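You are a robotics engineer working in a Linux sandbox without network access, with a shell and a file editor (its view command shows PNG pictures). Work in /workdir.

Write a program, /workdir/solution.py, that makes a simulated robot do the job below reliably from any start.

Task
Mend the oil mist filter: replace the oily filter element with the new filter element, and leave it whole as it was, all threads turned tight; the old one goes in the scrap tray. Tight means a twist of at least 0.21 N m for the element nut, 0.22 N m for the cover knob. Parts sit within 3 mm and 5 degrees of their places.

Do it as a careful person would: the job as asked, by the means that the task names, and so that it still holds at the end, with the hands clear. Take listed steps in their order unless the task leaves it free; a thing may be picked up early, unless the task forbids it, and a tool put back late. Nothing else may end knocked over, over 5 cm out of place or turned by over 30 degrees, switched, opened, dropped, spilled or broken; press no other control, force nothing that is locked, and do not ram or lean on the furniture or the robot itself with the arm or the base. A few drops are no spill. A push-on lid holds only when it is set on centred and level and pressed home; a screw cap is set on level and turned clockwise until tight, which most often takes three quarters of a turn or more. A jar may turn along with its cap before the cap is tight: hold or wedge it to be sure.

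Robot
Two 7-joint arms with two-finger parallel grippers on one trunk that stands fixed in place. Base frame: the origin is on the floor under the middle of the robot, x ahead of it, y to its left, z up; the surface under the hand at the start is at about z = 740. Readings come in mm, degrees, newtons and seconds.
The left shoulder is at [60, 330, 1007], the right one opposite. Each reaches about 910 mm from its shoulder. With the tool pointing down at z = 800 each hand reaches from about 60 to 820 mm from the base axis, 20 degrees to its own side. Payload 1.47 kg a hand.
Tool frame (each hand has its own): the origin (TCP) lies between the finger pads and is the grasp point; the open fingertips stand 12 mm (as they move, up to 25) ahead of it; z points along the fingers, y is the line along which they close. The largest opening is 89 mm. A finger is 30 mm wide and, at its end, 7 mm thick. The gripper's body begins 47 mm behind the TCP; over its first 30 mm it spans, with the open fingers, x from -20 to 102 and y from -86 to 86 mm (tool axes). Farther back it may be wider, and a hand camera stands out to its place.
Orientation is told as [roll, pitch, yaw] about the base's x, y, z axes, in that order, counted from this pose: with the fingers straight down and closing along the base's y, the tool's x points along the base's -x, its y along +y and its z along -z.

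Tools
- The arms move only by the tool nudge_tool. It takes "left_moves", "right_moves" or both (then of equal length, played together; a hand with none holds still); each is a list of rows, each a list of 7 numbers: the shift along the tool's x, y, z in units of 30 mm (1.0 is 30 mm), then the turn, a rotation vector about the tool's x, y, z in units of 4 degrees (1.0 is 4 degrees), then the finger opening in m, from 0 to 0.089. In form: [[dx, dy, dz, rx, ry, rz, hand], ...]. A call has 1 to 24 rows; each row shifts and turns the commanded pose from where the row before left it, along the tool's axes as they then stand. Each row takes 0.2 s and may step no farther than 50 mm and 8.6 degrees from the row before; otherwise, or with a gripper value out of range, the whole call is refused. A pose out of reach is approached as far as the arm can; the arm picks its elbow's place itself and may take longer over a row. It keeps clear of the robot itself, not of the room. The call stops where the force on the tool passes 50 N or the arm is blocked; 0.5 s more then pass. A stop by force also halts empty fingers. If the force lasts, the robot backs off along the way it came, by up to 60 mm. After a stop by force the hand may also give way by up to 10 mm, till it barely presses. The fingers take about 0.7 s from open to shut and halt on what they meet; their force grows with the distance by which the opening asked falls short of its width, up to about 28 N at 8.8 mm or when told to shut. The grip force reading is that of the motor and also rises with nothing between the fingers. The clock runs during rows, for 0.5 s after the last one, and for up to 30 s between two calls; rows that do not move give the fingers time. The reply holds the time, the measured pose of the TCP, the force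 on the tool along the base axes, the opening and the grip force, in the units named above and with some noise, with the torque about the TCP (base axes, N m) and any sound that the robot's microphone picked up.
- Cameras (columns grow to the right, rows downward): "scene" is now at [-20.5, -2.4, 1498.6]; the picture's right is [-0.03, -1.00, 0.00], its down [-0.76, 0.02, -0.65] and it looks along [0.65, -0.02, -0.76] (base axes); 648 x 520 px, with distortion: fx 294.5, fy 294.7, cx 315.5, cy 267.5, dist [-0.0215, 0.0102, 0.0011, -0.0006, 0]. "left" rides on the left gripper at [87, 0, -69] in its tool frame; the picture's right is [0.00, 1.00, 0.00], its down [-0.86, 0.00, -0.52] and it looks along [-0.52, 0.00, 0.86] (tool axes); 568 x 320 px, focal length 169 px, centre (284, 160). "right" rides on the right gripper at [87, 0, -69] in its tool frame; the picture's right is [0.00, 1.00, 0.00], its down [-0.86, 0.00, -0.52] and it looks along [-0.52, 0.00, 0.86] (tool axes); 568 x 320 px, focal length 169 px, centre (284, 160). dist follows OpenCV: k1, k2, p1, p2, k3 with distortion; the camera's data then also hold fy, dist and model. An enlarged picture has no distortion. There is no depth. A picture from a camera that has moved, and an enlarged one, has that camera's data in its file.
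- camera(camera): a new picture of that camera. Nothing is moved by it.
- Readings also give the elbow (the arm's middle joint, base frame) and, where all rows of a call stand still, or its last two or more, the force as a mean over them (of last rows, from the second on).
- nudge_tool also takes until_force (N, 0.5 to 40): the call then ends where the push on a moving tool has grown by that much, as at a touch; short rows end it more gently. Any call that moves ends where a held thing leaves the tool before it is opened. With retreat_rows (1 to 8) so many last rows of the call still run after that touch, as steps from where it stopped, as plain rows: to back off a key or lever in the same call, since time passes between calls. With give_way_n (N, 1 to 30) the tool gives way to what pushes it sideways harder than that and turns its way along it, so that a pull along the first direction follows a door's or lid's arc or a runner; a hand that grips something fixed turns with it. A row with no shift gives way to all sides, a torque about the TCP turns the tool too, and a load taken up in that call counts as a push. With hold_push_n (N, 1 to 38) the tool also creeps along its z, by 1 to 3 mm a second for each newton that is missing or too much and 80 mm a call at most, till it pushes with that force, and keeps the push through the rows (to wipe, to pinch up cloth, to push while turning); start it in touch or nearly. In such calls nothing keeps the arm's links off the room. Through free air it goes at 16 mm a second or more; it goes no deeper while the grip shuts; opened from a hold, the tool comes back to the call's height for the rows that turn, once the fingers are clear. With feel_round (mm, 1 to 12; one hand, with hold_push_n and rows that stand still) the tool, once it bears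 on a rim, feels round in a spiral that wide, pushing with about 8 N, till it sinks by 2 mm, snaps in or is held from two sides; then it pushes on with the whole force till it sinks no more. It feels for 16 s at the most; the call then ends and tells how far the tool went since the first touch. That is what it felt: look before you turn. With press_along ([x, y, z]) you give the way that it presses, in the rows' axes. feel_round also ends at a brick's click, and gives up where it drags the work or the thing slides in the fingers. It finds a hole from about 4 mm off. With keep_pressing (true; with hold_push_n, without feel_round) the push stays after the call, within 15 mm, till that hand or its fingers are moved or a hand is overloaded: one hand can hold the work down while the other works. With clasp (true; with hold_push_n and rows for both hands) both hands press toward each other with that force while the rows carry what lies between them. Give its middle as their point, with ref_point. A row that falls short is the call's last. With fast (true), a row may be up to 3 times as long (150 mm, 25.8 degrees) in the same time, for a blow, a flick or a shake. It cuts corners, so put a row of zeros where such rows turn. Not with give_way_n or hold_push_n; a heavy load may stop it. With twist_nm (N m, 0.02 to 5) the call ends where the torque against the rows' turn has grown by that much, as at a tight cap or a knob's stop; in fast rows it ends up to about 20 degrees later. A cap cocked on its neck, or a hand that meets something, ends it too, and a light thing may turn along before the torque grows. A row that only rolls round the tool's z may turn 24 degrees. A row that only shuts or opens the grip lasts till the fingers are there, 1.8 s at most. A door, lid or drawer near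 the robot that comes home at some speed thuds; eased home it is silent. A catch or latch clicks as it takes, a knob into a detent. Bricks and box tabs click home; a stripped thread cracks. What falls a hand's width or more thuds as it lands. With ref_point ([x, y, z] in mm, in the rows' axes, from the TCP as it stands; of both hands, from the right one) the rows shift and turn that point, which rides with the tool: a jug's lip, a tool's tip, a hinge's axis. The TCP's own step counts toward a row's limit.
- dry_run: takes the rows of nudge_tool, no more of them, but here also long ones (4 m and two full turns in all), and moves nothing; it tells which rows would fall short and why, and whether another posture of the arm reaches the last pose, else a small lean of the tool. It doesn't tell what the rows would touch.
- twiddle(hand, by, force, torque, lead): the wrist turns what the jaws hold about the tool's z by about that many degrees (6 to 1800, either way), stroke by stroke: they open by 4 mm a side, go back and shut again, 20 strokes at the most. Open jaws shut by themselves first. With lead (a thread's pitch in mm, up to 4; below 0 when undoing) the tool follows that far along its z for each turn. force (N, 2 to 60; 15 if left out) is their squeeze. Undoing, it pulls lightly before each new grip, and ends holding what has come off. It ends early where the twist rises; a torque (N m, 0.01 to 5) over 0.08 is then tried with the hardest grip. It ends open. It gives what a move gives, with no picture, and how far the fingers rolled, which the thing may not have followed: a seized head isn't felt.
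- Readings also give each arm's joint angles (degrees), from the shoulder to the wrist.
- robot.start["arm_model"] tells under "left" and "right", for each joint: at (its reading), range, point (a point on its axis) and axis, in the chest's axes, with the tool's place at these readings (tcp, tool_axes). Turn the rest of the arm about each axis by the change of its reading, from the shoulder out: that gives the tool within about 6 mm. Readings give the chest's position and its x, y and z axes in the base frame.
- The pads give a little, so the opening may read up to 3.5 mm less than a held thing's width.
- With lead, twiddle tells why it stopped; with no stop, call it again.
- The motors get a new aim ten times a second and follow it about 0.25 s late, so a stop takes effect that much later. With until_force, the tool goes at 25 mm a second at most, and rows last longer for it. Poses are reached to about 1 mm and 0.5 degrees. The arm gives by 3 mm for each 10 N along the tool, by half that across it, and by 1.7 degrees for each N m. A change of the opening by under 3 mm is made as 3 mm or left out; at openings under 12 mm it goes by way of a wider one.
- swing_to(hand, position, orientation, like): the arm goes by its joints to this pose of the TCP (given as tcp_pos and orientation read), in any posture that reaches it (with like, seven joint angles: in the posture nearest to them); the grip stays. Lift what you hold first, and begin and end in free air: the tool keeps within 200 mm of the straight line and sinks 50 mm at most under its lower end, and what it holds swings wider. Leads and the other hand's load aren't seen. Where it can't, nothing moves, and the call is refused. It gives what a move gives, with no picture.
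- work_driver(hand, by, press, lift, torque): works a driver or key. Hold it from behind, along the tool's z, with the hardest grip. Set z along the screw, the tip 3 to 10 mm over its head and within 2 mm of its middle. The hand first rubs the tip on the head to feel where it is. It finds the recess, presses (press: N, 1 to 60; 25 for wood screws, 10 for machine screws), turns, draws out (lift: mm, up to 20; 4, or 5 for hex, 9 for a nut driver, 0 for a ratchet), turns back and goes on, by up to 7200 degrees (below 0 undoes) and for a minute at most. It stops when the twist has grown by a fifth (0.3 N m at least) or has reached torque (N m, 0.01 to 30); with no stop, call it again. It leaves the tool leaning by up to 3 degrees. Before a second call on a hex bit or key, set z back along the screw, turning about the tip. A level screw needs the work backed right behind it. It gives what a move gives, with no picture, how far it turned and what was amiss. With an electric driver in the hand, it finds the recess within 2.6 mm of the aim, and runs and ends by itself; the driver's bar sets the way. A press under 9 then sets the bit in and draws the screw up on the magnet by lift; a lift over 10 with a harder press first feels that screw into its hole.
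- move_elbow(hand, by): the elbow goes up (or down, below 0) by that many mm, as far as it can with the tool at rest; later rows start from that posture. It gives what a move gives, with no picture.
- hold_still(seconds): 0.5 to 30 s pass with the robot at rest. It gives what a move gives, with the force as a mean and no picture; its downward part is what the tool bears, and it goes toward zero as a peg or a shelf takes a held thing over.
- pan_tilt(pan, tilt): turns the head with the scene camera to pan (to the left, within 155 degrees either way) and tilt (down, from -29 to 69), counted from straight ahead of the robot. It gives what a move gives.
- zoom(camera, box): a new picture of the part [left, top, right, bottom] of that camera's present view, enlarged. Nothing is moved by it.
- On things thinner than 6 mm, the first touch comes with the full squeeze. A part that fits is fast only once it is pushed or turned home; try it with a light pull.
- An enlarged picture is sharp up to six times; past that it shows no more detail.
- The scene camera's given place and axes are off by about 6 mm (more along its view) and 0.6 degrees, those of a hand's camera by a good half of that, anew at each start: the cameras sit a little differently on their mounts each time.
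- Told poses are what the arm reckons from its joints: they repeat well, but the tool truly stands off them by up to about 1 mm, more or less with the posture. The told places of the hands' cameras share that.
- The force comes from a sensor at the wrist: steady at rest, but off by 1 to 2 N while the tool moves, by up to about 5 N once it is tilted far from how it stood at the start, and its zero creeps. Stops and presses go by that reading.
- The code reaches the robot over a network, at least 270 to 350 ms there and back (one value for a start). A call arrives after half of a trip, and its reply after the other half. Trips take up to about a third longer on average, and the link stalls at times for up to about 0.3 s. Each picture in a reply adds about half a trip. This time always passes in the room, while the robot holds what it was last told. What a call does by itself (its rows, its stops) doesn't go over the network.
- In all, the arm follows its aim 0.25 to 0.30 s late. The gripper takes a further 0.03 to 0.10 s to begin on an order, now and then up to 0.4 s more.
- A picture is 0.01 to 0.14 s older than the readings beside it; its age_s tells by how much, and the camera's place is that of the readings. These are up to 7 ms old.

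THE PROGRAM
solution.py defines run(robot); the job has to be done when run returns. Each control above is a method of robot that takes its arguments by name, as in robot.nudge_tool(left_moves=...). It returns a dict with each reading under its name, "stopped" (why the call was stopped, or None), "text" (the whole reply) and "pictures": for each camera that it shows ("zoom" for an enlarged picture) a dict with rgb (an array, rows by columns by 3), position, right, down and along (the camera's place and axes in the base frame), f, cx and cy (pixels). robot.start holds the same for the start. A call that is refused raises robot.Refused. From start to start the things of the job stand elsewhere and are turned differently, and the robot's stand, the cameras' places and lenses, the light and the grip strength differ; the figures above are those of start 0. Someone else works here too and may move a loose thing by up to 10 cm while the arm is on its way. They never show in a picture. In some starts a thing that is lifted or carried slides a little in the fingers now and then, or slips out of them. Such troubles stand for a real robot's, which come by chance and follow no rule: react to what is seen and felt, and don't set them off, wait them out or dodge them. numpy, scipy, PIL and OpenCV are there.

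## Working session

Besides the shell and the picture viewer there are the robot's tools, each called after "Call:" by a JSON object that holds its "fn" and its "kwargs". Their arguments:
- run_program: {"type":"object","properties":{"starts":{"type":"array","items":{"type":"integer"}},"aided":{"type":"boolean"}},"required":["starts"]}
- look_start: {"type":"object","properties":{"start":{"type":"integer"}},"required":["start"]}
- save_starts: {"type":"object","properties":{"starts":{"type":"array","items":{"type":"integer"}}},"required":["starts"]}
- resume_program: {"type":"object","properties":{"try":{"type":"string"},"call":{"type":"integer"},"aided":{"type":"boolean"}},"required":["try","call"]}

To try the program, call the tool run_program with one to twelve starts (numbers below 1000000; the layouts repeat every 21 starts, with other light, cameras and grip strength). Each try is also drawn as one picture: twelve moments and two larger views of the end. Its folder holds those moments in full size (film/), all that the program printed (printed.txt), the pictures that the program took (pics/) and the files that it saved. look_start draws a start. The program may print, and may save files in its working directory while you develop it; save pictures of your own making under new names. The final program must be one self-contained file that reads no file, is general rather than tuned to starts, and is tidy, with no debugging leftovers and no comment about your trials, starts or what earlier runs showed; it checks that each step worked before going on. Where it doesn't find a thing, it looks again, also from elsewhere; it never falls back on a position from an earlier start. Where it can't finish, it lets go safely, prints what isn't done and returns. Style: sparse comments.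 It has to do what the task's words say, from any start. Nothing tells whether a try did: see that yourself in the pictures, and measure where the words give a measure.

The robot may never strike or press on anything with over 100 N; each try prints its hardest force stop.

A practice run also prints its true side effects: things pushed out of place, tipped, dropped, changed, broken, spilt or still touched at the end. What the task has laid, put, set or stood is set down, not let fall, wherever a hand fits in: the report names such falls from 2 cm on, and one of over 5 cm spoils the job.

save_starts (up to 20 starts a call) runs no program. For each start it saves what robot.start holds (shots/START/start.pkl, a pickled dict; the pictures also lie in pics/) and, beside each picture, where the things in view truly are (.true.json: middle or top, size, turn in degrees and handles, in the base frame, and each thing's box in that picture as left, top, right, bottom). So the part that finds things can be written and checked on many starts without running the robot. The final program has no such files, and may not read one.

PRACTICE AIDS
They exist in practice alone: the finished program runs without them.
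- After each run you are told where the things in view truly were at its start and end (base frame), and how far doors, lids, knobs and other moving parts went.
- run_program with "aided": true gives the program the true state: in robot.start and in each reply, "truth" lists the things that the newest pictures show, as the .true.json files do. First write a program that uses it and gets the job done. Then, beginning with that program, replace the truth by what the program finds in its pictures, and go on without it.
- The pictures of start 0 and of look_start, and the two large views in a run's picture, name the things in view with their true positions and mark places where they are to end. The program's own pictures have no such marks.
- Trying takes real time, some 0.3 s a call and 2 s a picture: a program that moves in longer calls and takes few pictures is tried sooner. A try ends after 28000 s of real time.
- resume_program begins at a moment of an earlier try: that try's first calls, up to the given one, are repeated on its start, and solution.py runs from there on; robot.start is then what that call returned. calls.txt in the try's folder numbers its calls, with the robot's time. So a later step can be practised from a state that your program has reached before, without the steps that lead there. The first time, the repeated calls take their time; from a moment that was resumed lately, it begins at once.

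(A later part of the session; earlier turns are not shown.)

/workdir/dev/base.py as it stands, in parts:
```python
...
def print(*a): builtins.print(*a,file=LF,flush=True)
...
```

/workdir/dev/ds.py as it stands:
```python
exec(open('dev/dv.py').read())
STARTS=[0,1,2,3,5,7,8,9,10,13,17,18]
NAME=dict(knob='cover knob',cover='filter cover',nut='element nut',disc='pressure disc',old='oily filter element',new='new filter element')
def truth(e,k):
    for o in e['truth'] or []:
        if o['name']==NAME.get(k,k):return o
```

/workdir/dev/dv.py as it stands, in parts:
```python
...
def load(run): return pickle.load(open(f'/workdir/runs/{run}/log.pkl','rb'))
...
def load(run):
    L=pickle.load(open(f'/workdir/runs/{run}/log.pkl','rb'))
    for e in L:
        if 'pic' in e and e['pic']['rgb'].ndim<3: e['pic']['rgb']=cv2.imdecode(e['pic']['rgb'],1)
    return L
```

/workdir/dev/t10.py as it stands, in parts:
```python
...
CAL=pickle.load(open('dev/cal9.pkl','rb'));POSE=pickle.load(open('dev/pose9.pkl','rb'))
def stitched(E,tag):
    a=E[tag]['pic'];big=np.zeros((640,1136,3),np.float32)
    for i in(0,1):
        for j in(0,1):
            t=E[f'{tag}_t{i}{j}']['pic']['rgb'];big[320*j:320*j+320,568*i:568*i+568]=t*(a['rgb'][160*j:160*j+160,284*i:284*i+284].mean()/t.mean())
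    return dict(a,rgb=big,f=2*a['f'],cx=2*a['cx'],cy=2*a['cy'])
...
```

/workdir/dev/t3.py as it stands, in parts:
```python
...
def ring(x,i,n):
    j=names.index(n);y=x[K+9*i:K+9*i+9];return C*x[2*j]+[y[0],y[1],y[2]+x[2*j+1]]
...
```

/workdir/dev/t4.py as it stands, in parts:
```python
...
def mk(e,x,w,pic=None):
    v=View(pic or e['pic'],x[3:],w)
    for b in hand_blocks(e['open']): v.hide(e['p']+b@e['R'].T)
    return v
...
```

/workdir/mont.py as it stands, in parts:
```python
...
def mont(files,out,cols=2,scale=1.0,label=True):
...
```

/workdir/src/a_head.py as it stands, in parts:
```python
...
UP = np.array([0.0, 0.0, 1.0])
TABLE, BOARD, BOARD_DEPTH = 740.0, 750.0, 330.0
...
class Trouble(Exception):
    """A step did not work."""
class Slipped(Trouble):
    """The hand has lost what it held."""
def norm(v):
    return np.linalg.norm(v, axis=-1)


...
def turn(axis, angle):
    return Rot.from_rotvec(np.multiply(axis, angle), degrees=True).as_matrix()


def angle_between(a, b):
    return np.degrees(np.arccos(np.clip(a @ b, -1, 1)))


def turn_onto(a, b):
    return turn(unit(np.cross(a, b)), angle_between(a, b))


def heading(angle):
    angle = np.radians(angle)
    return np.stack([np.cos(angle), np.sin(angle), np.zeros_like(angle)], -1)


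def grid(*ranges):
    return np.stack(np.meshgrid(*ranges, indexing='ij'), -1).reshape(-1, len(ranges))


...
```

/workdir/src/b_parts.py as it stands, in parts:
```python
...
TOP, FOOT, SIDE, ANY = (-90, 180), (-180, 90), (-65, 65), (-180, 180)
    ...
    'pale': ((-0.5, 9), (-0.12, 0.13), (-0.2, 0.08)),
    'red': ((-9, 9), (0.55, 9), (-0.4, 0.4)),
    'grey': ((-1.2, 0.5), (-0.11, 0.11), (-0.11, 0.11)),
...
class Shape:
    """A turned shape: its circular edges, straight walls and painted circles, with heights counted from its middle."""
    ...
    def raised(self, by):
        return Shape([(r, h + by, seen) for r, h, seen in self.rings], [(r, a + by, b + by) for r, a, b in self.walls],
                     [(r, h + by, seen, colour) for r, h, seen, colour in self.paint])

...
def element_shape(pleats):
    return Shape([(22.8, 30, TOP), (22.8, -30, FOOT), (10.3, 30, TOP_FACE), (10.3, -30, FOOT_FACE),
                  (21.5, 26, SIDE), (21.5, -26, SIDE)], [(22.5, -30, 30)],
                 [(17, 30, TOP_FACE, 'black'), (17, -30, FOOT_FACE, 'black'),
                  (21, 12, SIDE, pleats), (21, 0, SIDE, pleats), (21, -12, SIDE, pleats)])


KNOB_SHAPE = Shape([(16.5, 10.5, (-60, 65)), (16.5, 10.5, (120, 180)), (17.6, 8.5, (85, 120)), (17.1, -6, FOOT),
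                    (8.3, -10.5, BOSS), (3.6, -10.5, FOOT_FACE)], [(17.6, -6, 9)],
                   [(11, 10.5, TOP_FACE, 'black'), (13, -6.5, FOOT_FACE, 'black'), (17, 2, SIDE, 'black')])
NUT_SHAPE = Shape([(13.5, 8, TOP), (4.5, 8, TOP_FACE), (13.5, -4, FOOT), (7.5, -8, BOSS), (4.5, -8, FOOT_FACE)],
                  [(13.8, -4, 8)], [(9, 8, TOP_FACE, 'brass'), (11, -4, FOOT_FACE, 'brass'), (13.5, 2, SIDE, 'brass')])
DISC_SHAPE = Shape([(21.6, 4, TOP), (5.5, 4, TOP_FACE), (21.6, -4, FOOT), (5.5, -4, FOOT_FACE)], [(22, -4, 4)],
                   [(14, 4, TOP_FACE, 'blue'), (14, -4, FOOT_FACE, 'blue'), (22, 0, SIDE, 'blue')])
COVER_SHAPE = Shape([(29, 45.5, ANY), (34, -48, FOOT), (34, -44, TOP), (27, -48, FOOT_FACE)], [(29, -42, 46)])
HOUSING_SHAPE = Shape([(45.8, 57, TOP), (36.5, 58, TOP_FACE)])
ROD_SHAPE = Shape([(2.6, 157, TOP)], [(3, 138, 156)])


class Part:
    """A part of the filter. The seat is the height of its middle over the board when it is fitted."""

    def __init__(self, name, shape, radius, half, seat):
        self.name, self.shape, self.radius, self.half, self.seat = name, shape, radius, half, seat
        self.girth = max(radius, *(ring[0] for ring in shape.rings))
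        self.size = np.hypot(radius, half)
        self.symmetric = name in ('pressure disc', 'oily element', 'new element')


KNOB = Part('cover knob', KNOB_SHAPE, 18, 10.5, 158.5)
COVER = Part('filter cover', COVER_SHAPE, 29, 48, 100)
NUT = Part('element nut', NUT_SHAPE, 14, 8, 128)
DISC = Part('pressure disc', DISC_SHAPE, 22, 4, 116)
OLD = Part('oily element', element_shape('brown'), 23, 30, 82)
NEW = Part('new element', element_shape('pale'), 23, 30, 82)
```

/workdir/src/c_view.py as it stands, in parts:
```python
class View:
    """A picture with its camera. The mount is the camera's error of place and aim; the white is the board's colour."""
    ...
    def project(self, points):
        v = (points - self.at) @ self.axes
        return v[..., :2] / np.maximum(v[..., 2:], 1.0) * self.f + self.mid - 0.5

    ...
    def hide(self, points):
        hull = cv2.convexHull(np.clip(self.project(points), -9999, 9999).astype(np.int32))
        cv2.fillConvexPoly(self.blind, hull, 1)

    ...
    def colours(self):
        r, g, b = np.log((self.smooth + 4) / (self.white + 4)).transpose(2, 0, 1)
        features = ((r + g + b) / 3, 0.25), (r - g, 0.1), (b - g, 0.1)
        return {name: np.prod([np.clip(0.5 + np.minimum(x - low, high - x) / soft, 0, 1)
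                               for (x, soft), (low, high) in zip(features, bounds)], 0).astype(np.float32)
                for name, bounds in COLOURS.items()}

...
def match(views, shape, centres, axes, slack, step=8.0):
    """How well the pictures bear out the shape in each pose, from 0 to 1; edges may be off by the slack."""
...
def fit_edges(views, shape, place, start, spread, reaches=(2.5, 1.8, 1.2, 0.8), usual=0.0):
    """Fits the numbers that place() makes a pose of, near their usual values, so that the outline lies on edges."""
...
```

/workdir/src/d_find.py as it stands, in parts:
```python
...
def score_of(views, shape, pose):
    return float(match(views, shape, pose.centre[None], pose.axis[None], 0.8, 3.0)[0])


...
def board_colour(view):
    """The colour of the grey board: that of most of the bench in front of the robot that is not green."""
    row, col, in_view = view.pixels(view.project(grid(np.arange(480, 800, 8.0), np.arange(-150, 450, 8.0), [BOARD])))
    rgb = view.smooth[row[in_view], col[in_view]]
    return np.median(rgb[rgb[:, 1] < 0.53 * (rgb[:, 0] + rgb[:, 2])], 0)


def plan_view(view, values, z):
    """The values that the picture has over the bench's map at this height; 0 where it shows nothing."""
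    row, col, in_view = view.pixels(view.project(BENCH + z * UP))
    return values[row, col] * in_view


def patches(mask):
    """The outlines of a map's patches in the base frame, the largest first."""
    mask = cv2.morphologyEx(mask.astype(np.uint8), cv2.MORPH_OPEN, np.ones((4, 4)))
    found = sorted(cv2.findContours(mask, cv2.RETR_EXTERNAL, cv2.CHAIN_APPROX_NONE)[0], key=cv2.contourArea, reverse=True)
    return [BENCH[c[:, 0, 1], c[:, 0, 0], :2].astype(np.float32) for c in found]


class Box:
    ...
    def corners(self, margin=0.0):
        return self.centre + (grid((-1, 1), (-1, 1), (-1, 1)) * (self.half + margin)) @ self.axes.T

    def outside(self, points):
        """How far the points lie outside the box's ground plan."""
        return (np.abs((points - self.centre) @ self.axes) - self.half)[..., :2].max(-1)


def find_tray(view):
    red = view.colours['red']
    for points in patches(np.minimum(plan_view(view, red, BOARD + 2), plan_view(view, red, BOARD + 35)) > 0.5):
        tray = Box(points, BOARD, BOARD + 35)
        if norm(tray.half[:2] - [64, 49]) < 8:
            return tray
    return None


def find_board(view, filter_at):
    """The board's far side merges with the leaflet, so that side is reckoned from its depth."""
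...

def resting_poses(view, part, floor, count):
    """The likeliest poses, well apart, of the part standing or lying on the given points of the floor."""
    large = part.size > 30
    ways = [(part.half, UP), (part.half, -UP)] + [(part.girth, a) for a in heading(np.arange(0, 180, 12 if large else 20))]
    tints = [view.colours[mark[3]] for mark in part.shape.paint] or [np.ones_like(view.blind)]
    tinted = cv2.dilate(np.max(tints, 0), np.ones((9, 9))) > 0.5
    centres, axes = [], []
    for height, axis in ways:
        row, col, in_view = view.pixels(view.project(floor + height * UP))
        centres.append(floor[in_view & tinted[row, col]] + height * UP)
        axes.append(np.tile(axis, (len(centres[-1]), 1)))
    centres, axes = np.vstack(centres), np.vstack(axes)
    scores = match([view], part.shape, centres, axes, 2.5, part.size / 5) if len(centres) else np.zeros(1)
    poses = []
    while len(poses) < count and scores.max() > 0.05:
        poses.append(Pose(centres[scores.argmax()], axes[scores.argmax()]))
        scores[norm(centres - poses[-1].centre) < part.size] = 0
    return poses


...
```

```bash
cd /workdir && python3 - <<'E'
import re
p='src/a_head.py';s=open(p).read()
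s=s.replace('''def grid(*ranges):''','''def bearing_of(v):
    return np.degrees(np.arctan2(v[..., 1], v[..., 0]))


def wrap(angle):
    return (angle + 180) % 360 - 180


def grid(*ranges):''')
open(p,'w').write(s)
p='src/b_parts.py';s=open(p).read()
s=s.replace("'red': ((-9, 9), (0.55, 9), (-0.4, 0.4)),","'red': ((-9, 9), (0.4, 9), (-0.25, 0.4)),\n    'green': ((-9, 9), (-9, -0.1), (-9, 0.05)),")
s=s.replace('''ROD_SHAPE = Shape([(2.6, 157, TOP)], [(3, 138, 156)])
''','''ROD_SHAPE = Shape([(2.6, 157, TOP)], [(3, 138, 156)])
FILTER_SHAPE = HOUSING_SHAPE + KNOB_SHAPE.raised(158.5) + Shape([(21.5, 120, TOP)], [(29, 60, 146)], [(19, 120, ANY, 'blue')])
ROD_TOP, PITCH = 157.0, 1.0
''')
s=s[:s.index('class Part:')]+'''class Part:
    """A part of the filter. Fitted, its middle is `seat` over the board; `thread` is the length that it screws down.

    It is worked with the fingers leaning by `tilt` and the TCP `hold` over its middle.
    """

    def __init__(self, name, shape, radius, half, seat, tilt, hold, thread=0, symmetric=False):
        self.name, self.shape, self.radius, self.half, self.seat = name, shape, radius, half, seat
        self.tilt, self.hold, self.thread, self.symmetric = tilt, hold, thread, symmetric
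        self.girth = max(radius, *(ring[0] for ring in shape.rings))
        self.size = np.hypot(radius, half)
        self.gap = 2 * self.girth + 16

    def depth(self, rise):
        """How far its lowest point lies under its middle, given the upward share of its axis."""
        return self.half * np.abs(rise) + self.girth * np.sqrt(np.maximum(1 - np.square(rise), 0))


KNOB = Part('cover knob', KNOB_SHAPE, 18, 10.5, 158.5, 0, 16.7, thread=6)
COVER = Part('filter cover', COVER_SHAPE, 29, 48, 100, 45, 30)
NUT = Part('element nut', NUT_SHAPE, 14, 8, 128, 0, 19.7, thread=7)
DISC = Part('pressure disc', DISC_SHAPE, 22, 4, 116, 0, 20.9, symmetric=True)
OLD = Part('oily element', element_shape('brown'), 23, 30, 82, 45, 20, symmetric=True)
NEW = Part('new element', element_shape('pale'), 23, 30, 82, 45, 20, symmetric=True)


'''
open(p,'w').write(s)
p='src/d_find.py';s=open(p).read()
s=s.replace('''    mask = cv2.morphologyEx(mask.astype(np.uint8), cv2.MORPH_OPEN, np.ones((4, 4)))
''','''    mask = cv2.morphologyEx(mask.astype(np.uint8), cv2.MORPH_CLOSE, np.ones((3, 3)))
    mask = cv2.morphologyEx(mask, cv2.MORPH_OPEN, np.ones((5, 5)))
''')
s=s.replace("[64, 49]) < 8","[63, 48]) < 12")
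s=s.replace('''def resting_poses(''','''def bare_room(view):
    """Over the bench's map, how far it is to the nearest thing that is not bare board or table."""
    rough = norm(cv2.morphologyEx(np.log(view.smooth + 25), cv2.MORPH_GRADIENT, np.ones((3, 3))))
    bare = (rough < 0.13) & (np.maximum(view.colours['grey'], view.colours['green']) > 0.3)
    return 2.5 * cv2.distanceTransform(plan_view(view, bare, BOARD).astype(np.uint8), cv2.DIST_L2, 5)


def resting_poses(''')
open(p,'w').write(s)
E
cat > /tmp/v.py <<'E'
exec(open('dev/t4.py').read())
exec(open('dev/t10.py').read().split('for s in STARTS')[0].split('import time')[1])
ims=[]
for s in STARTS:
    E={e['tag']:e for e in load(f'009_start{s}')};x,w=CAL[s];e=E['first']
    v=mk(e,x,w,stitched(E,'first'));r=bare_room(v)
    C=grid(np.arange(350,900,3.),np.arange(-300,600,3.),[750.]);sc=match([v],FILTER_SHAPE,C,np.tile(UP,(len(C),1)),2);b=C[sc.argmax()]
    T=find_tray(v);B=find_board(v,x[:3])
    print(s,(b-x[:3])[:2],sc.max().round(2),sc[norm(C-b)>25].max().round(2),T and (T.centre-truth(e,'scrap')['top'])[:2],T and T.half[:2],B and (B.centre-x[:3])[:2],B and B.half[0].round())
    ims.append(cv2.applyColorMap(np.clip(r*4,0,255).astype(np.uint8),cv2.COLORMAP_JET)[::-1,::-1])
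mont(ims,'pics/a.png',4,.8)
E
python3 /tmp/v.py
```

```text
0 [0.19 0.41] 0.28 0.07 [-0.  0.] [62.5 50. ] [27.69 -0.84] 389.0
1 [ 0.19 -0.66] 0.27 0.07 [0. 0.] [62.5 50. ] [20.19  0.59] 389.0
2 [ 0.71 -0.9 ] 0.26 0.06 [1.25 0.  ] [62.5  48.75] [27.21 -1.15] 386.0
3 [-0.27 -0.6 ] 0.26 0.07 [-0.  0.] [62.5 50. ] [22.23 -0.6 ] 390.0
5 [-0.11 -0.09] 0.26 0.07 [1.25 0.  ] [62.5  48.75] [22.39 -1.34] 389.0
7 [0.3  1.49] 0.26 0.07 [-0.18  0.36] [63.86 49.5 ] [25.3   0.49] 387.0
8 [-0.64  0.4 ] 0.23 0.07 [ 0.38 -0.65] [65.3  49.15] [30.36 -3.35] 386.0
9 [0.06 0.05] 0.31 0.07 [0.89 1.01] [65.01 48.54] [30.06  0.3 ] 389.0
10 [-1.42 -1.02] 0.19 0.07 [1.25 2.5 ] [62.5  48.75] [24.58 -0.77] 389.0
13 [-0.66 -0.15] 0.25 0.06 [1.25 0.  ] [62.5  48.75] [30.34 -1.4 ] 386.0
17 [-0.54 -1.52] 0.22 0.06 [-0.86 -0.05] [64.47 49.05] [27.96  1.98] 390.0
18 [-1.   -1.02] 0.23 0.05 [0. 0.] [62.5 47.5] [32.5   0.98] 388.0
```

View /workdir/pics/a.png

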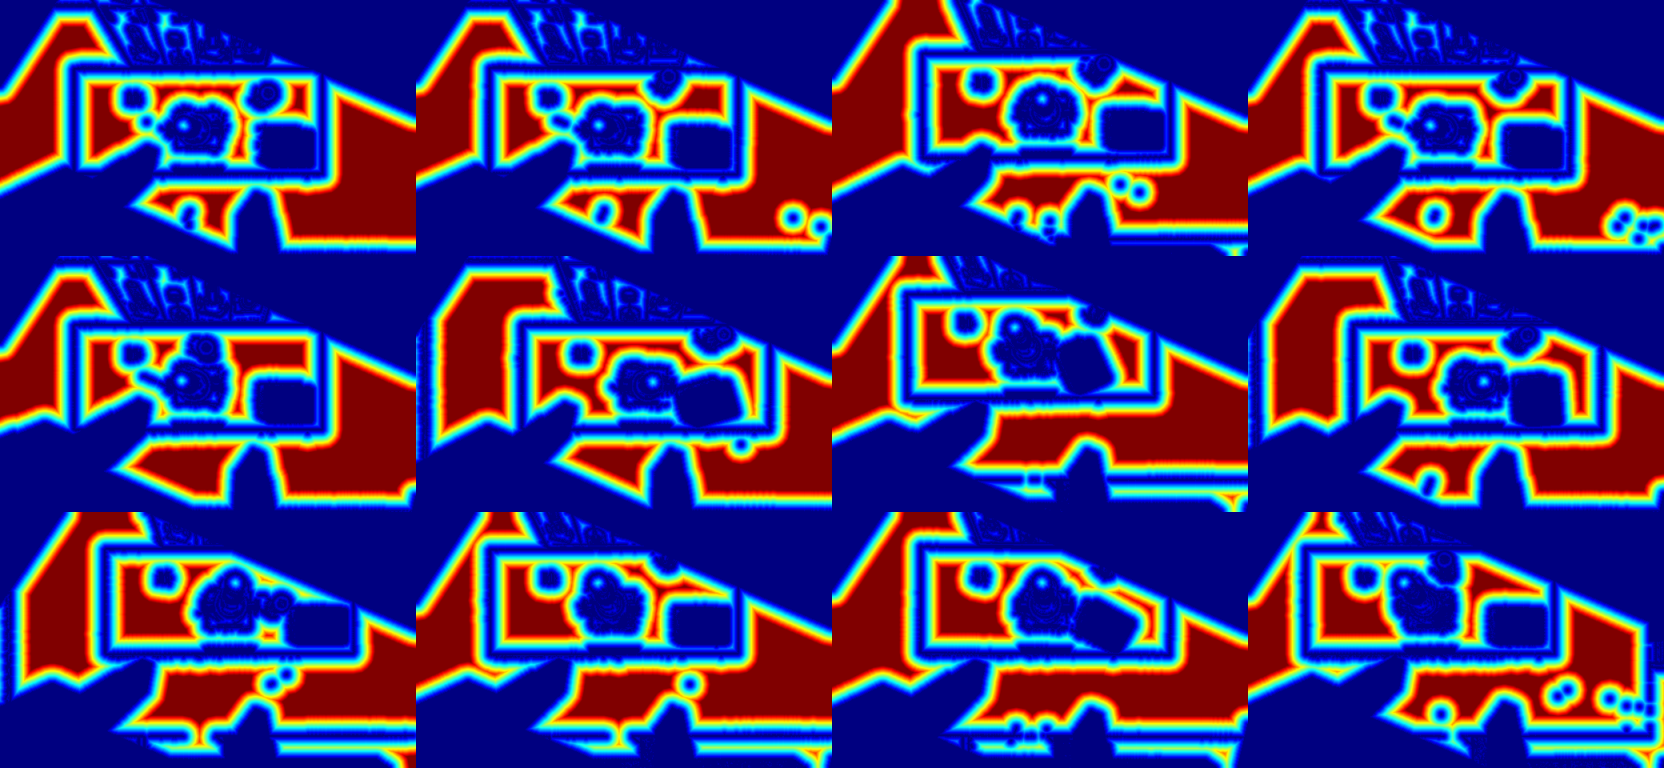

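```bash
cd /workdir && python3 - <<'E'
p='src/d_find.py';s=open(p).read()
a=s.index('def bare_room');b=s.index('def resting_poses(')
s=s[:a]+'''def find_bare(view):
    """Where the bench's map shows bare board or table."""
    rough = norm(cv2.morphologyEx(np.log(view.smooth + 25), cv2.MORPH_GRADIENT, np.ones((3, 3))))
    return plan_view(view, (rough < 0.13) & (np.maximum(view.colours['grey'], view.colours['green']) > 0.3), BOARD)


'''+s[b:]
open(p,'w').write(s)
E
cat > src/e_hand.py <<'E'
DOWN = np.diag([-1.0, 1.0, -1.0])
CAMERA = Tool(np.array([86.7, 0.0, -69.3]), Rot.from_euler('xyz', [-31.14, 0, 90], degrees=True).as_matrix())
ROW_UNITS = np.array([30, 30, 30, 4, 4, 4, 1000])


def facing(bearing, tilt=0.0):
    """Tool axes with the camera towards the bearing and the fingers leaning that way by the tilt."""
    return turn(UP, bearing) @ turn([0, -1, 0], tilt) @ turn(UP, 180) @ DOWN


def rotation(a, b):
    return Rot.from_matrix(a.axes.T @ b.axes).as_rotvec(degrees=True)


def between(a, b, share):
    return Tool(a.at + share * (b.at - a.at), a.axes @ turn(rotation(a, b), share))


def raised(tool, by):
    return Tool(tool.at + by * UP, tool.axes)


def carried(tool, grip):
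    """The pose of a part that has the given pose in the tool frame."""
    return Pose(tool.at + tool.axes @ grip.centre, tool.axes @ grip.axis)


def holding(centre, axes, grip):
    """The tool that has a part, held in the given grip, at the centre."""
    return Tool(centre - axes @ grip.centre, axes)


def pitched(pitch):
    """A part's axis in the tool frame; upright when the fingers lean by the same angle."""
    return heading(pitch)[..., [1, 2, 0]] * [1, 1, -1]


def pitch_of(grip):
    return np.degrees(np.arctan2(grip.axis[0], -grip.axis[2]))


def working_grip(part):
    return Pose(-part.hold * pitched(part.tilt), pitched(part.tilt))


def tips(opening):
    """How far the fingertips stand ahead of the TCP."""
    return np.sqrt(55 ** 2 - (opening / 2 - 9.035) ** 2) - 30.04


def hand_blocks(opening):
    """The corners of the pads, links and palm in the tool frame."""
    end, inner = tips(opening), opening / 2
    blocks = [grid((-15.5, 15.5), (inner - 0.5, inner + 8), (end - 55, end + 0.5)),
              grid((-11, 11), (inner, inner + 13), (end - 55, end - 16)),
              np.vstack([grid((-12, 12), (inner + 5, inner + 28), (end - 60, end - 38)), grid((-14, 14), (15, 66), (-85,))])]
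    return blocks + [b * [1, -1, 1] for b in blocks] + [grid((-20, 36), (-48, 48), (-70, -47))]


def hand_points(*openings):
    """Points all over the hand with its camera and wrist, in the tool frame."""
    blocks = [grid((36, 102), (-35, 35), (-90, -47)), grid((-42, 42), (-48, 48), (-250, -110))]
    blocks += [block for opening in openings for block in hand_blocks(opening)]
    share = np.linspace(0, 1, 9)[:, None, None, None]
    return np.unique(np.vstack([(share * b + (1 - share) * b[:, None]).reshape(-1, 3) for b in blocks]), axis=0)


def cylinder(pose, radius, half):
    across = turn_onto(UP, pose.axis * np.copysign(1, pose.axis[2]))
    rim = radius * heading(np.arange(0, 360, 20)) @ across.T
    return pose.centre + np.vstack([rim + half * pose.axis, rim - half * pose.axis])


def part_points(part, pose):
    return np.vstack([cylinder(pose, r * part.girth, h * part.half) for r in (0.15, 0.55, 1) for h in (0, 0.33, 0.67, 1)])


E
cat > src/f_arm.py <<'E'
class Arm:
    """One arm with its gripper and camera. The aim is the commanded pose, the tool the measured one."""

    def __init__(self, robot, side):
        self.robot, self.side = robot, side
        self.shoulder = np.array([60.0, 330.0 if side == 'left' else -330.0, 1007.0])
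        self.mount, self.white, self.offsets = np.zeros(6), np.ones(3), []
        self.held, self.grip, self.gap = None, None, 89.0
        self.read(robot.start)
        self.aim = self.tool

    def read(self, reply):
        at, angles, torque, self.opening, joints = (
            reply[f'{self.side}_{name}'] for name in ('tcp_pos', 'orientation', 'torque', 'opening', 'joint angles'))
        self.tool = Tool(np.array(at), Rot.from_euler('xyz', angles, degrees=True).as_matrix() @ DOWN)
        self.twist, self.wrist = torque[2], joints[6]

    def bearing(self, point):
        return bearing_of(point - self.shoulder)

    def spin(self, tool):
        """How far the hand is turned from having its camera away from the shoulder."""
        return wrap(bearing_of(tool.axes[:, 1]) + 90 - self.bearing(tool.at))

    def stretch(self, tool):
        """The distance from shoulder to wrist; the arm is straight at about 635."""
        along = (self.shoulder - tool.at) @ tool.axes[:, 2] + 247
        return np.hypot(along, norm((self.shoulder - tool.at) @ tool.axes[:, :2]) - 76)

    def strain(self, tool):
        """A cost for poses near the ends of the arm's range."""
        spin, stretch = abs(self.spin(tool)), self.stretch(tool)
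        awkward = spin > 160 or not 230 < stretch < 640
        return np.inf if awkward else spin / 15 + max(stretch - 590, 300 - stretch, 0) / 3

    def rows(self, tools, step=45.0, swing=8.0):
        rows = []
        for a, b in zip([self.aim, *tools], tools):
            twist = rotation(a, b)
            n = int(max(1, np.ceil(norm(b.at - a.at) / step), np.ceil(norm(twist) / swing)))
            rows += [[*(b.at - a.at) / n @ a.axes @ turn(twist, k / n), *twist / n, self.gap] for k in range(n)]
        return rows

    def roll_rows(self, angle, rate=24.0):
        n = max(1, int(np.ceil(abs(angle) / rate)))
        return n * [[0, 0, 0, 0, 0, angle / n, self.gap]]

    def rest_rows(self, count):
        return count * self.roll_rows(0)

    def moves(self, rows):
        return {f'{self.side}_moves': (np.array(rows) / ROW_UNITS).tolist()}

    def play(self, rows, **stops):
        """Runs rows of shift, turn and opening, and tells whether they were stopped."""
        for k in range(0, len(rows), 24):
            reply = self.robot.nudge_tool(**self.moves(rows[k:k + 24]), **stops)
            self.read(reply)
            for row in rows[k:k + 24]:
                self.aim = Tool(self.aim.at + self.aim.axes @ row[:3], self.aim.axes @ turn(row[3:6], 1))
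            if reply['stopped'] or norm(self.aim.at - self.tool.at) > 7:
                self.aim = self.tool
            if self.held and (self.opening < 2 * self.held.radius - 8 or 'left the tool' in (reply['stopped'] or '')):
                self.held = None
                raise Slipped('it slipped out of the fingers')
            if reply['stopped']:
                return True
        return False

    def move(self, *tools, step=45.0, rest=0):
        if self.play(self.rows(tools, step) + self.rest_rows(rest)):
            raise Trouble('the arm was stopped on its way')

    def reaches(self, tools):
        return 'fall short' not in self.robot.dry_run(**self.moves(self.rows(tools, 1000, 90)))['text']

    def settle(self, tool):
        """Goes to the pose and makes up for the joints' friction."""
        for _ in range(4):
            self.move(tool, step=15, rest=2)
            if norm(self.tool.at - tool.at) < 0.5 and norm(rotation(self.tool, tool)) < 0.4:
                break
            self.aim = between(self.aim, self.tool, 0.8)
        self.aim = tool

    def feel(self, z, step=4.0, force=4.0):
        """Goes straight up or down to the height, and tells whether it met something first."""
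        goal = raised(self.aim, z - self.aim.at[2])
        for attempt in range(4):
            before = self.tool.at[2]
            if not self.play(self.rows([goal], step if attempt == 0 else min(step, 3)), until_force=force):
                return False
            self.aim = raised(goal, self.tool.at[2] - z)
            if attempt and abs(self.tool.at[2] - before) < 1.5:
                break
        return True

    def fingers(self, gap):
        self.gap = min(gap, 89.0)
        self.play(self.rest_rows(1))

    def shut_on(self, part, grip):
        self.fingers(0)
        if not 2 * part.radius - 4 < self.opening < 2 * part.girth + 3:
            raise Trouble('the fingers did not close on it')
        self.held, self.grip = part, grip

    def release(self, gap):
        self.held = None
        self.fingers(gap)

    def points(self):
        """Points all over the hand and its load, in the tool frame."""
        hand = hand_points(self.opening, max(self.gap, self.opening))
        return np.vstack([hand, part_points(self.held, self.grip)]) if self.held else hand

    def enter(self):
        """Swings the arm over the middle of the bench, and takes the board's colour."""
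        at = np.array([520, 0.4 * self.shoulder[1], 1070])
        self.aim = Tool(at, facing(self.bearing(at), 35))
        angles = Rot.from_matrix(self.aim.axes @ DOWN).as_euler('xyz', degrees=True)
        self.read(self.robot.swing_to(hand=self.side, position=at.tolist(), orientation=angles.tolist(),
                                      like=[20, 0, 0, 90, 0, 80, 0]))
        if norm(self.tool.at - at) > 7:
            self.aim = self.tool
        self.move(self.aim, rest=2)
        self.white = board_colour(self.look())

    def retire(self):
        """Takes the hand up and back to its own side."""
        rest = np.array([250, 1.36 * self.shoulder[1], 1100])
        self.move(raised(self.aim, max(1000 - self.aim.at[2], 0)))
        self.move(Tool(rest, facing(bearing_of(self.aim.axes[:, 1]) + 90)))

    def picture(self, box=None):
        if box is None:
            return self.robot.camera(camera=self.side)['pictures'][self.side]
        return self.robot.zoom(camera=self.side, box=[int(edge) for edge in box])['pictures']['zoom']

    def view(self, picture):
        """Makes a view of a picture. Its camera's place also gives a fresher reading of the tool."""
        axes = Rot.from_matrix(np.array([picture[k] for k in ('right', 'down', 'along')]).T).as_matrix() @ CAMERA.axes.T
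        at = picture['position'] - axes @ CAMERA.at
        self.offsets.append(at - self.tool.at)
        offset = np.median(self.offsets, 0)
        self.tool = Tool(at - offset, axes)
        view = View({**picture, 'position': picture['position'] - offset}, self.mount, self.white)
        for block in hand_blocks(self.opening):
            view.hide(self.tool.at + block @ axes.T)
        return view

    def look(self, point=None, size=None):
        """A view of the hand's camera, enlarged to be `size` high around the point if one is given."""
        if point is None:
            return self.view(self.picture())
        v = ((point - self.tool.at) @ self.tool.axes - CAMERA.at) @ CAMERA.axes
        mid, depth = np.array([284, 160]), max(v[2], 20)
        half = mid * np.clip(169 * size / depth / 320, 1 / 6, 1)
        centre = np.clip(mid + 169 * v[:2] / depth, half, 2 * mid - half)
        return self.view(self.picture([*centre - half, *centre + half]))

    def look_wide(self):
        """The camera's whole view, pieced together from four enlarged quarters."""
        whole, quarters = self.picture(), []
        for top, left in grid((0, 160), (0, 284)):
            rgb = self.picture([left, top, left + 284, top + 160])['rgb']
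            quarters.append(rgb * (whole['rgb'][top:top + 160, left:left + 284].mean() / rgb.mean()))
        rgb = np.vstack([np.hstack(quarters[:2]), np.hstack(quarters[2:])])
        return self.view({**whole, 'rgb': rgb, **{k: 2 * whole[k] for k in ('f', 'cx', 'cy')}})

    def measure_grip(self):
        """Looks how the held part lies in the fingers now."""
        part, grip = self.held, self.grip
        view = self.look(carried(self.tool, grip).centre, 40 + 2 * part.size)
        usual = np.array([*grip.centre[::2], pitch_of(grip)])

        def place(x):
            return Pose(self.tool.at + x[..., :2] @ self.tool.axes[:, ::2].T, pitched(x[..., 2]) @ self.tool.axes.T)

        slides = grid(np.arange(-16, 16.1), np.arange(-8, 20.1), np.arange(-28, 28.1, 4))
        scores = match([view], part.shape, *place(usual + slides), 1.0, 4.0) - 0.002 * norm(slides * [1, 1, 0.5])
        start = usual + slides[scores.argmax()]
        x = fit_edges([view], part.shape, place, start, [2, 2, 3], (1.8, 1.2, 0.8), start)
        if score_of([view], part.shape, place(x)) > 0.1:
            self.grip = Pose(np.array([x[0], 0, x[1]]), pitched(x[2]))


E
cat > src/g_bench.py <<'E'
def map_cells(points):
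    cells = np.round((points[..., :2] - BENCH[0, 0, :2]) / 2.5).astype(np.int32)
    return np.clip(cells[..., 0], 0, BENCH.shape[0] - 1), np.clip(cells[..., 1], 0, BENCH.shape[1] - 1)


def clearance(relief, tool, points):
    """How far the tool could sink before one of its points meets the relief."""
    points = tool.at + points @ tool.axes.T
    return (points[:, 2] - relief[map_cells(points)]).min()


class Bench:
    """What is known of the bench. A part that is in the hand or lost has no pose."""

    def __init__(self, filter_at, board, tray, bare):
        self.filter_at, self.board, self.tray, self.bare = filter_at, board, tray, bare
        self.poses = {part: self.seat(part) for part in (OLD, DISC, NUT, COVER, KNOB)}

    def seat(self, part, rise=0.0):
        return Pose(self.filter_at + (part.seat + rise) * UP, UP)

    def on_rod(self, pose):
        return norm((pose.centre - self.filter_at)[:2]) < 7 and abs(pose.axis[2]) > 0.96

    def in_tray(self, pose):
        return self.tray.outside(pose.centre) < -15 and pose.centre[2] < BOARD + 45

    def stack(self):
        return [part for part, pose in self.poses.items() if self.on_rod(pose)]

    def move_filter(self, to):
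        for part in self.stack():
            self.poses[part] = Pose(self.poses[part].centre + to - self.filter_at, self.poses[part].axis)
        self.filter_at = to

    def floor(self, points):
        return np.where(self.tray.outside(points) < 0, BOARD + 4, np.where(self.board.outside(points) < 0, BOARD, TABLE))

    def stands(self, part, pose):
        return pose.axis[2] > 0.99 and abs(pose.centre[2] - part.half - self.floor(pose.centre)) < 5

    def relief(self, without=None):
        """The height of everything on the bench's map."""
        along, across = np.moveaxis((BENCH - self.filter_at) @ self.board.axes[:, :2], -1, 0)
        behind = (BENCH - self.board.centre) @ self.board.axes[:, 1] - self.board.half[1]
        away, wall = np.hypot(along, across), self.tray.outside(BENCH)
        relief = np.full(away.shape, TABLE, np.float32)
        for where, height in ((self.board.outside(BENCH) < 3, 0), (wall < 0, 4), (np.abs(wall + 1) < 6, 36),
                              (np.abs(along) < 235, np.minimum(1.3 * behind + 5, 265)),
                              ((np.abs(along) < 56) & (np.abs(across) < 58), 11),
                              ((np.abs(along) < 79) & (np.abs(across) < 23), 54), (away < 48, 59), (away < 7, ROD_TOP)):
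            relief = np.maximum(relief, np.where(where, BOARD + height, TABLE))
        for part, pose in self.poses.items():
            if part is not without:
                rims, mask = cylinder(pose, part.girth + 1, part.half), np.zeros(away.shape, np.uint8)
                cv2.fillConvexPoly(mask, cv2.convexHull(np.stack(map_cells(rims)[::-1], -1)), 1)
                relief = np.maximum(relief, mask * rims[:, 2].max())
        return relief

    def free_spots(self, room):
        """Points of bare floor with that much room around them, and a cost for each."""
        free = self.bare & (self.relief() <= self.floor(BENCH) + 1)
        space = 2.5 * cv2.distanceTransform(free.astype(np.uint8), cv2.DIST_L2, 5)[::8, ::8]
        spots = BENCH[::8, ::8][space > room]
        spots[:, 2] = self.floor(spots)
        cost = norm(spots - self.filter_at) / 15 + 20 * (spots[:, 2] < BOARD) + np.maximum(45 - space[space > room], 0) / 3
        for centre, wanted in [(self.filter_at, 140)] + [(pose.centre, 100) for pose in self.poses.values()]:
            cost += np.maximum(wanted - norm((spots - centre)[:, :2]), 0)
        return spots, cost

    def mask(self, view, part):
        """Blinds the view to what could be mistaken for the part."""
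        for other, pose in self.poses.items():
            if other is not part and not self.on_rod(pose):
                view.hide(cylinder(pose, other.girth + 3, other.half + 3))
        view.hide(self.board.centre + grid((-230, 230), (self.board.half[1] + 20, 400), (5,)) @ self.board.axes.T)
        if part is COVER:
            view.hide(self.tray.corners(6))
            view.hide(cylinder(Pose(self.filter_at + 20 * UP, UP), 75, 20))
            cv2.polylines(view.blind, [cv2.convexHull(view.project(self.board.corners()[1::2]).astype(np.int32))], True, 1, 9)


def upright_lean(pitch):
    """For a part held at this pitch: how far from upright it can best be set down, and the hand's tilt for that."""
    return min((abs(lean), abs(wrap(pitch - lean) - 10), wrap(pitch - lean))
               for lean in (0, -90, 90, 180) if -46 < wrap(pitch - lean) < 66)[::2]


def grips_for(part, pitch, ups):
    """Grips at this pitch, each with a cost, that keep the hand over the part's lowest point for each way up."""
    axis, hand = pitched(pitch), hand_points(2 * part.radius)
    centres = grid(np.arange(-45, 46, 3.0), [0.0], np.arange(-12, 70, 2.0))
    fits = centres[:, 2] - part.depth(axis[2]) > -42
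    for up in ups:
        fits &= (hand @ up).min() - centres @ up + part.depth(axis @ up) > 1.5
    centres = centres[fits]
    _, low, high = part.shape.walls[0]
    line = centres[:, None] + np.arange(low + 0.5, high)[:, None] * axis
    inside = np.minimum(15 - np.abs(line[..., 0]), 18 - np.abs(line[..., 2] + 18 - tips(2 * part.radius)))
    contact = np.clip(inside / 3, 0, 1).sum(1)
    cost = 2 * np.maximum(14 - contact, 0) + norm(centres - [0, 0, 10]) / 4
    return [(cost[k], Pose(centres[k], axis)) for k in np.flatnonzero(contact > 3)]


def grasps(arm, part, pose, working):
    """Ways to take the part as cost, tool and grip: the working grip, or any that help to set it upright."""
    found = []
    for axis in (pose.axis, -pose.axis) if part.symmetric and not working else (pose.axis,):
        frame = turn(UP, bearing_of(axis) if abs(axis[2]) < 1 else arm.bearing(pose.centre))
        frame = frame @ turn([0, 1, 0], angle_between(axis, UP))
        for spin, pitch in grid(np.arange(0, 360, 15), [part.tilt] if working else np.arange(-180, 180, 15)):
            axes = frame @ facing(spin, pitch)
            strain = arm.strain(Tool(pose.centre, axes))
            if axes[2, 2] > -0.42 or abs(axes[2, 1]) > 0.6 or strain == np.inf:
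                continue
            lean, tilt = upright_lean(pitch)
            strain += 2 * lean + 30 * abs(axes[2, 1]) + (abs(tilt - 15) + abs(np.degrees(np.arcsin(axes[2, 0])) - 15)) / 5
            grips = [(0, working_grip(part))] if working else grips_for(part, pitch, (axes[2], pitched(tilt)))
            found += [(strain + cost, holding(pose.centre, axes, grip), grip) for cost, grip in grips]
    return sorted(found, key=lambda grasp: grasp[0])


E
```

```text
(no output)
```

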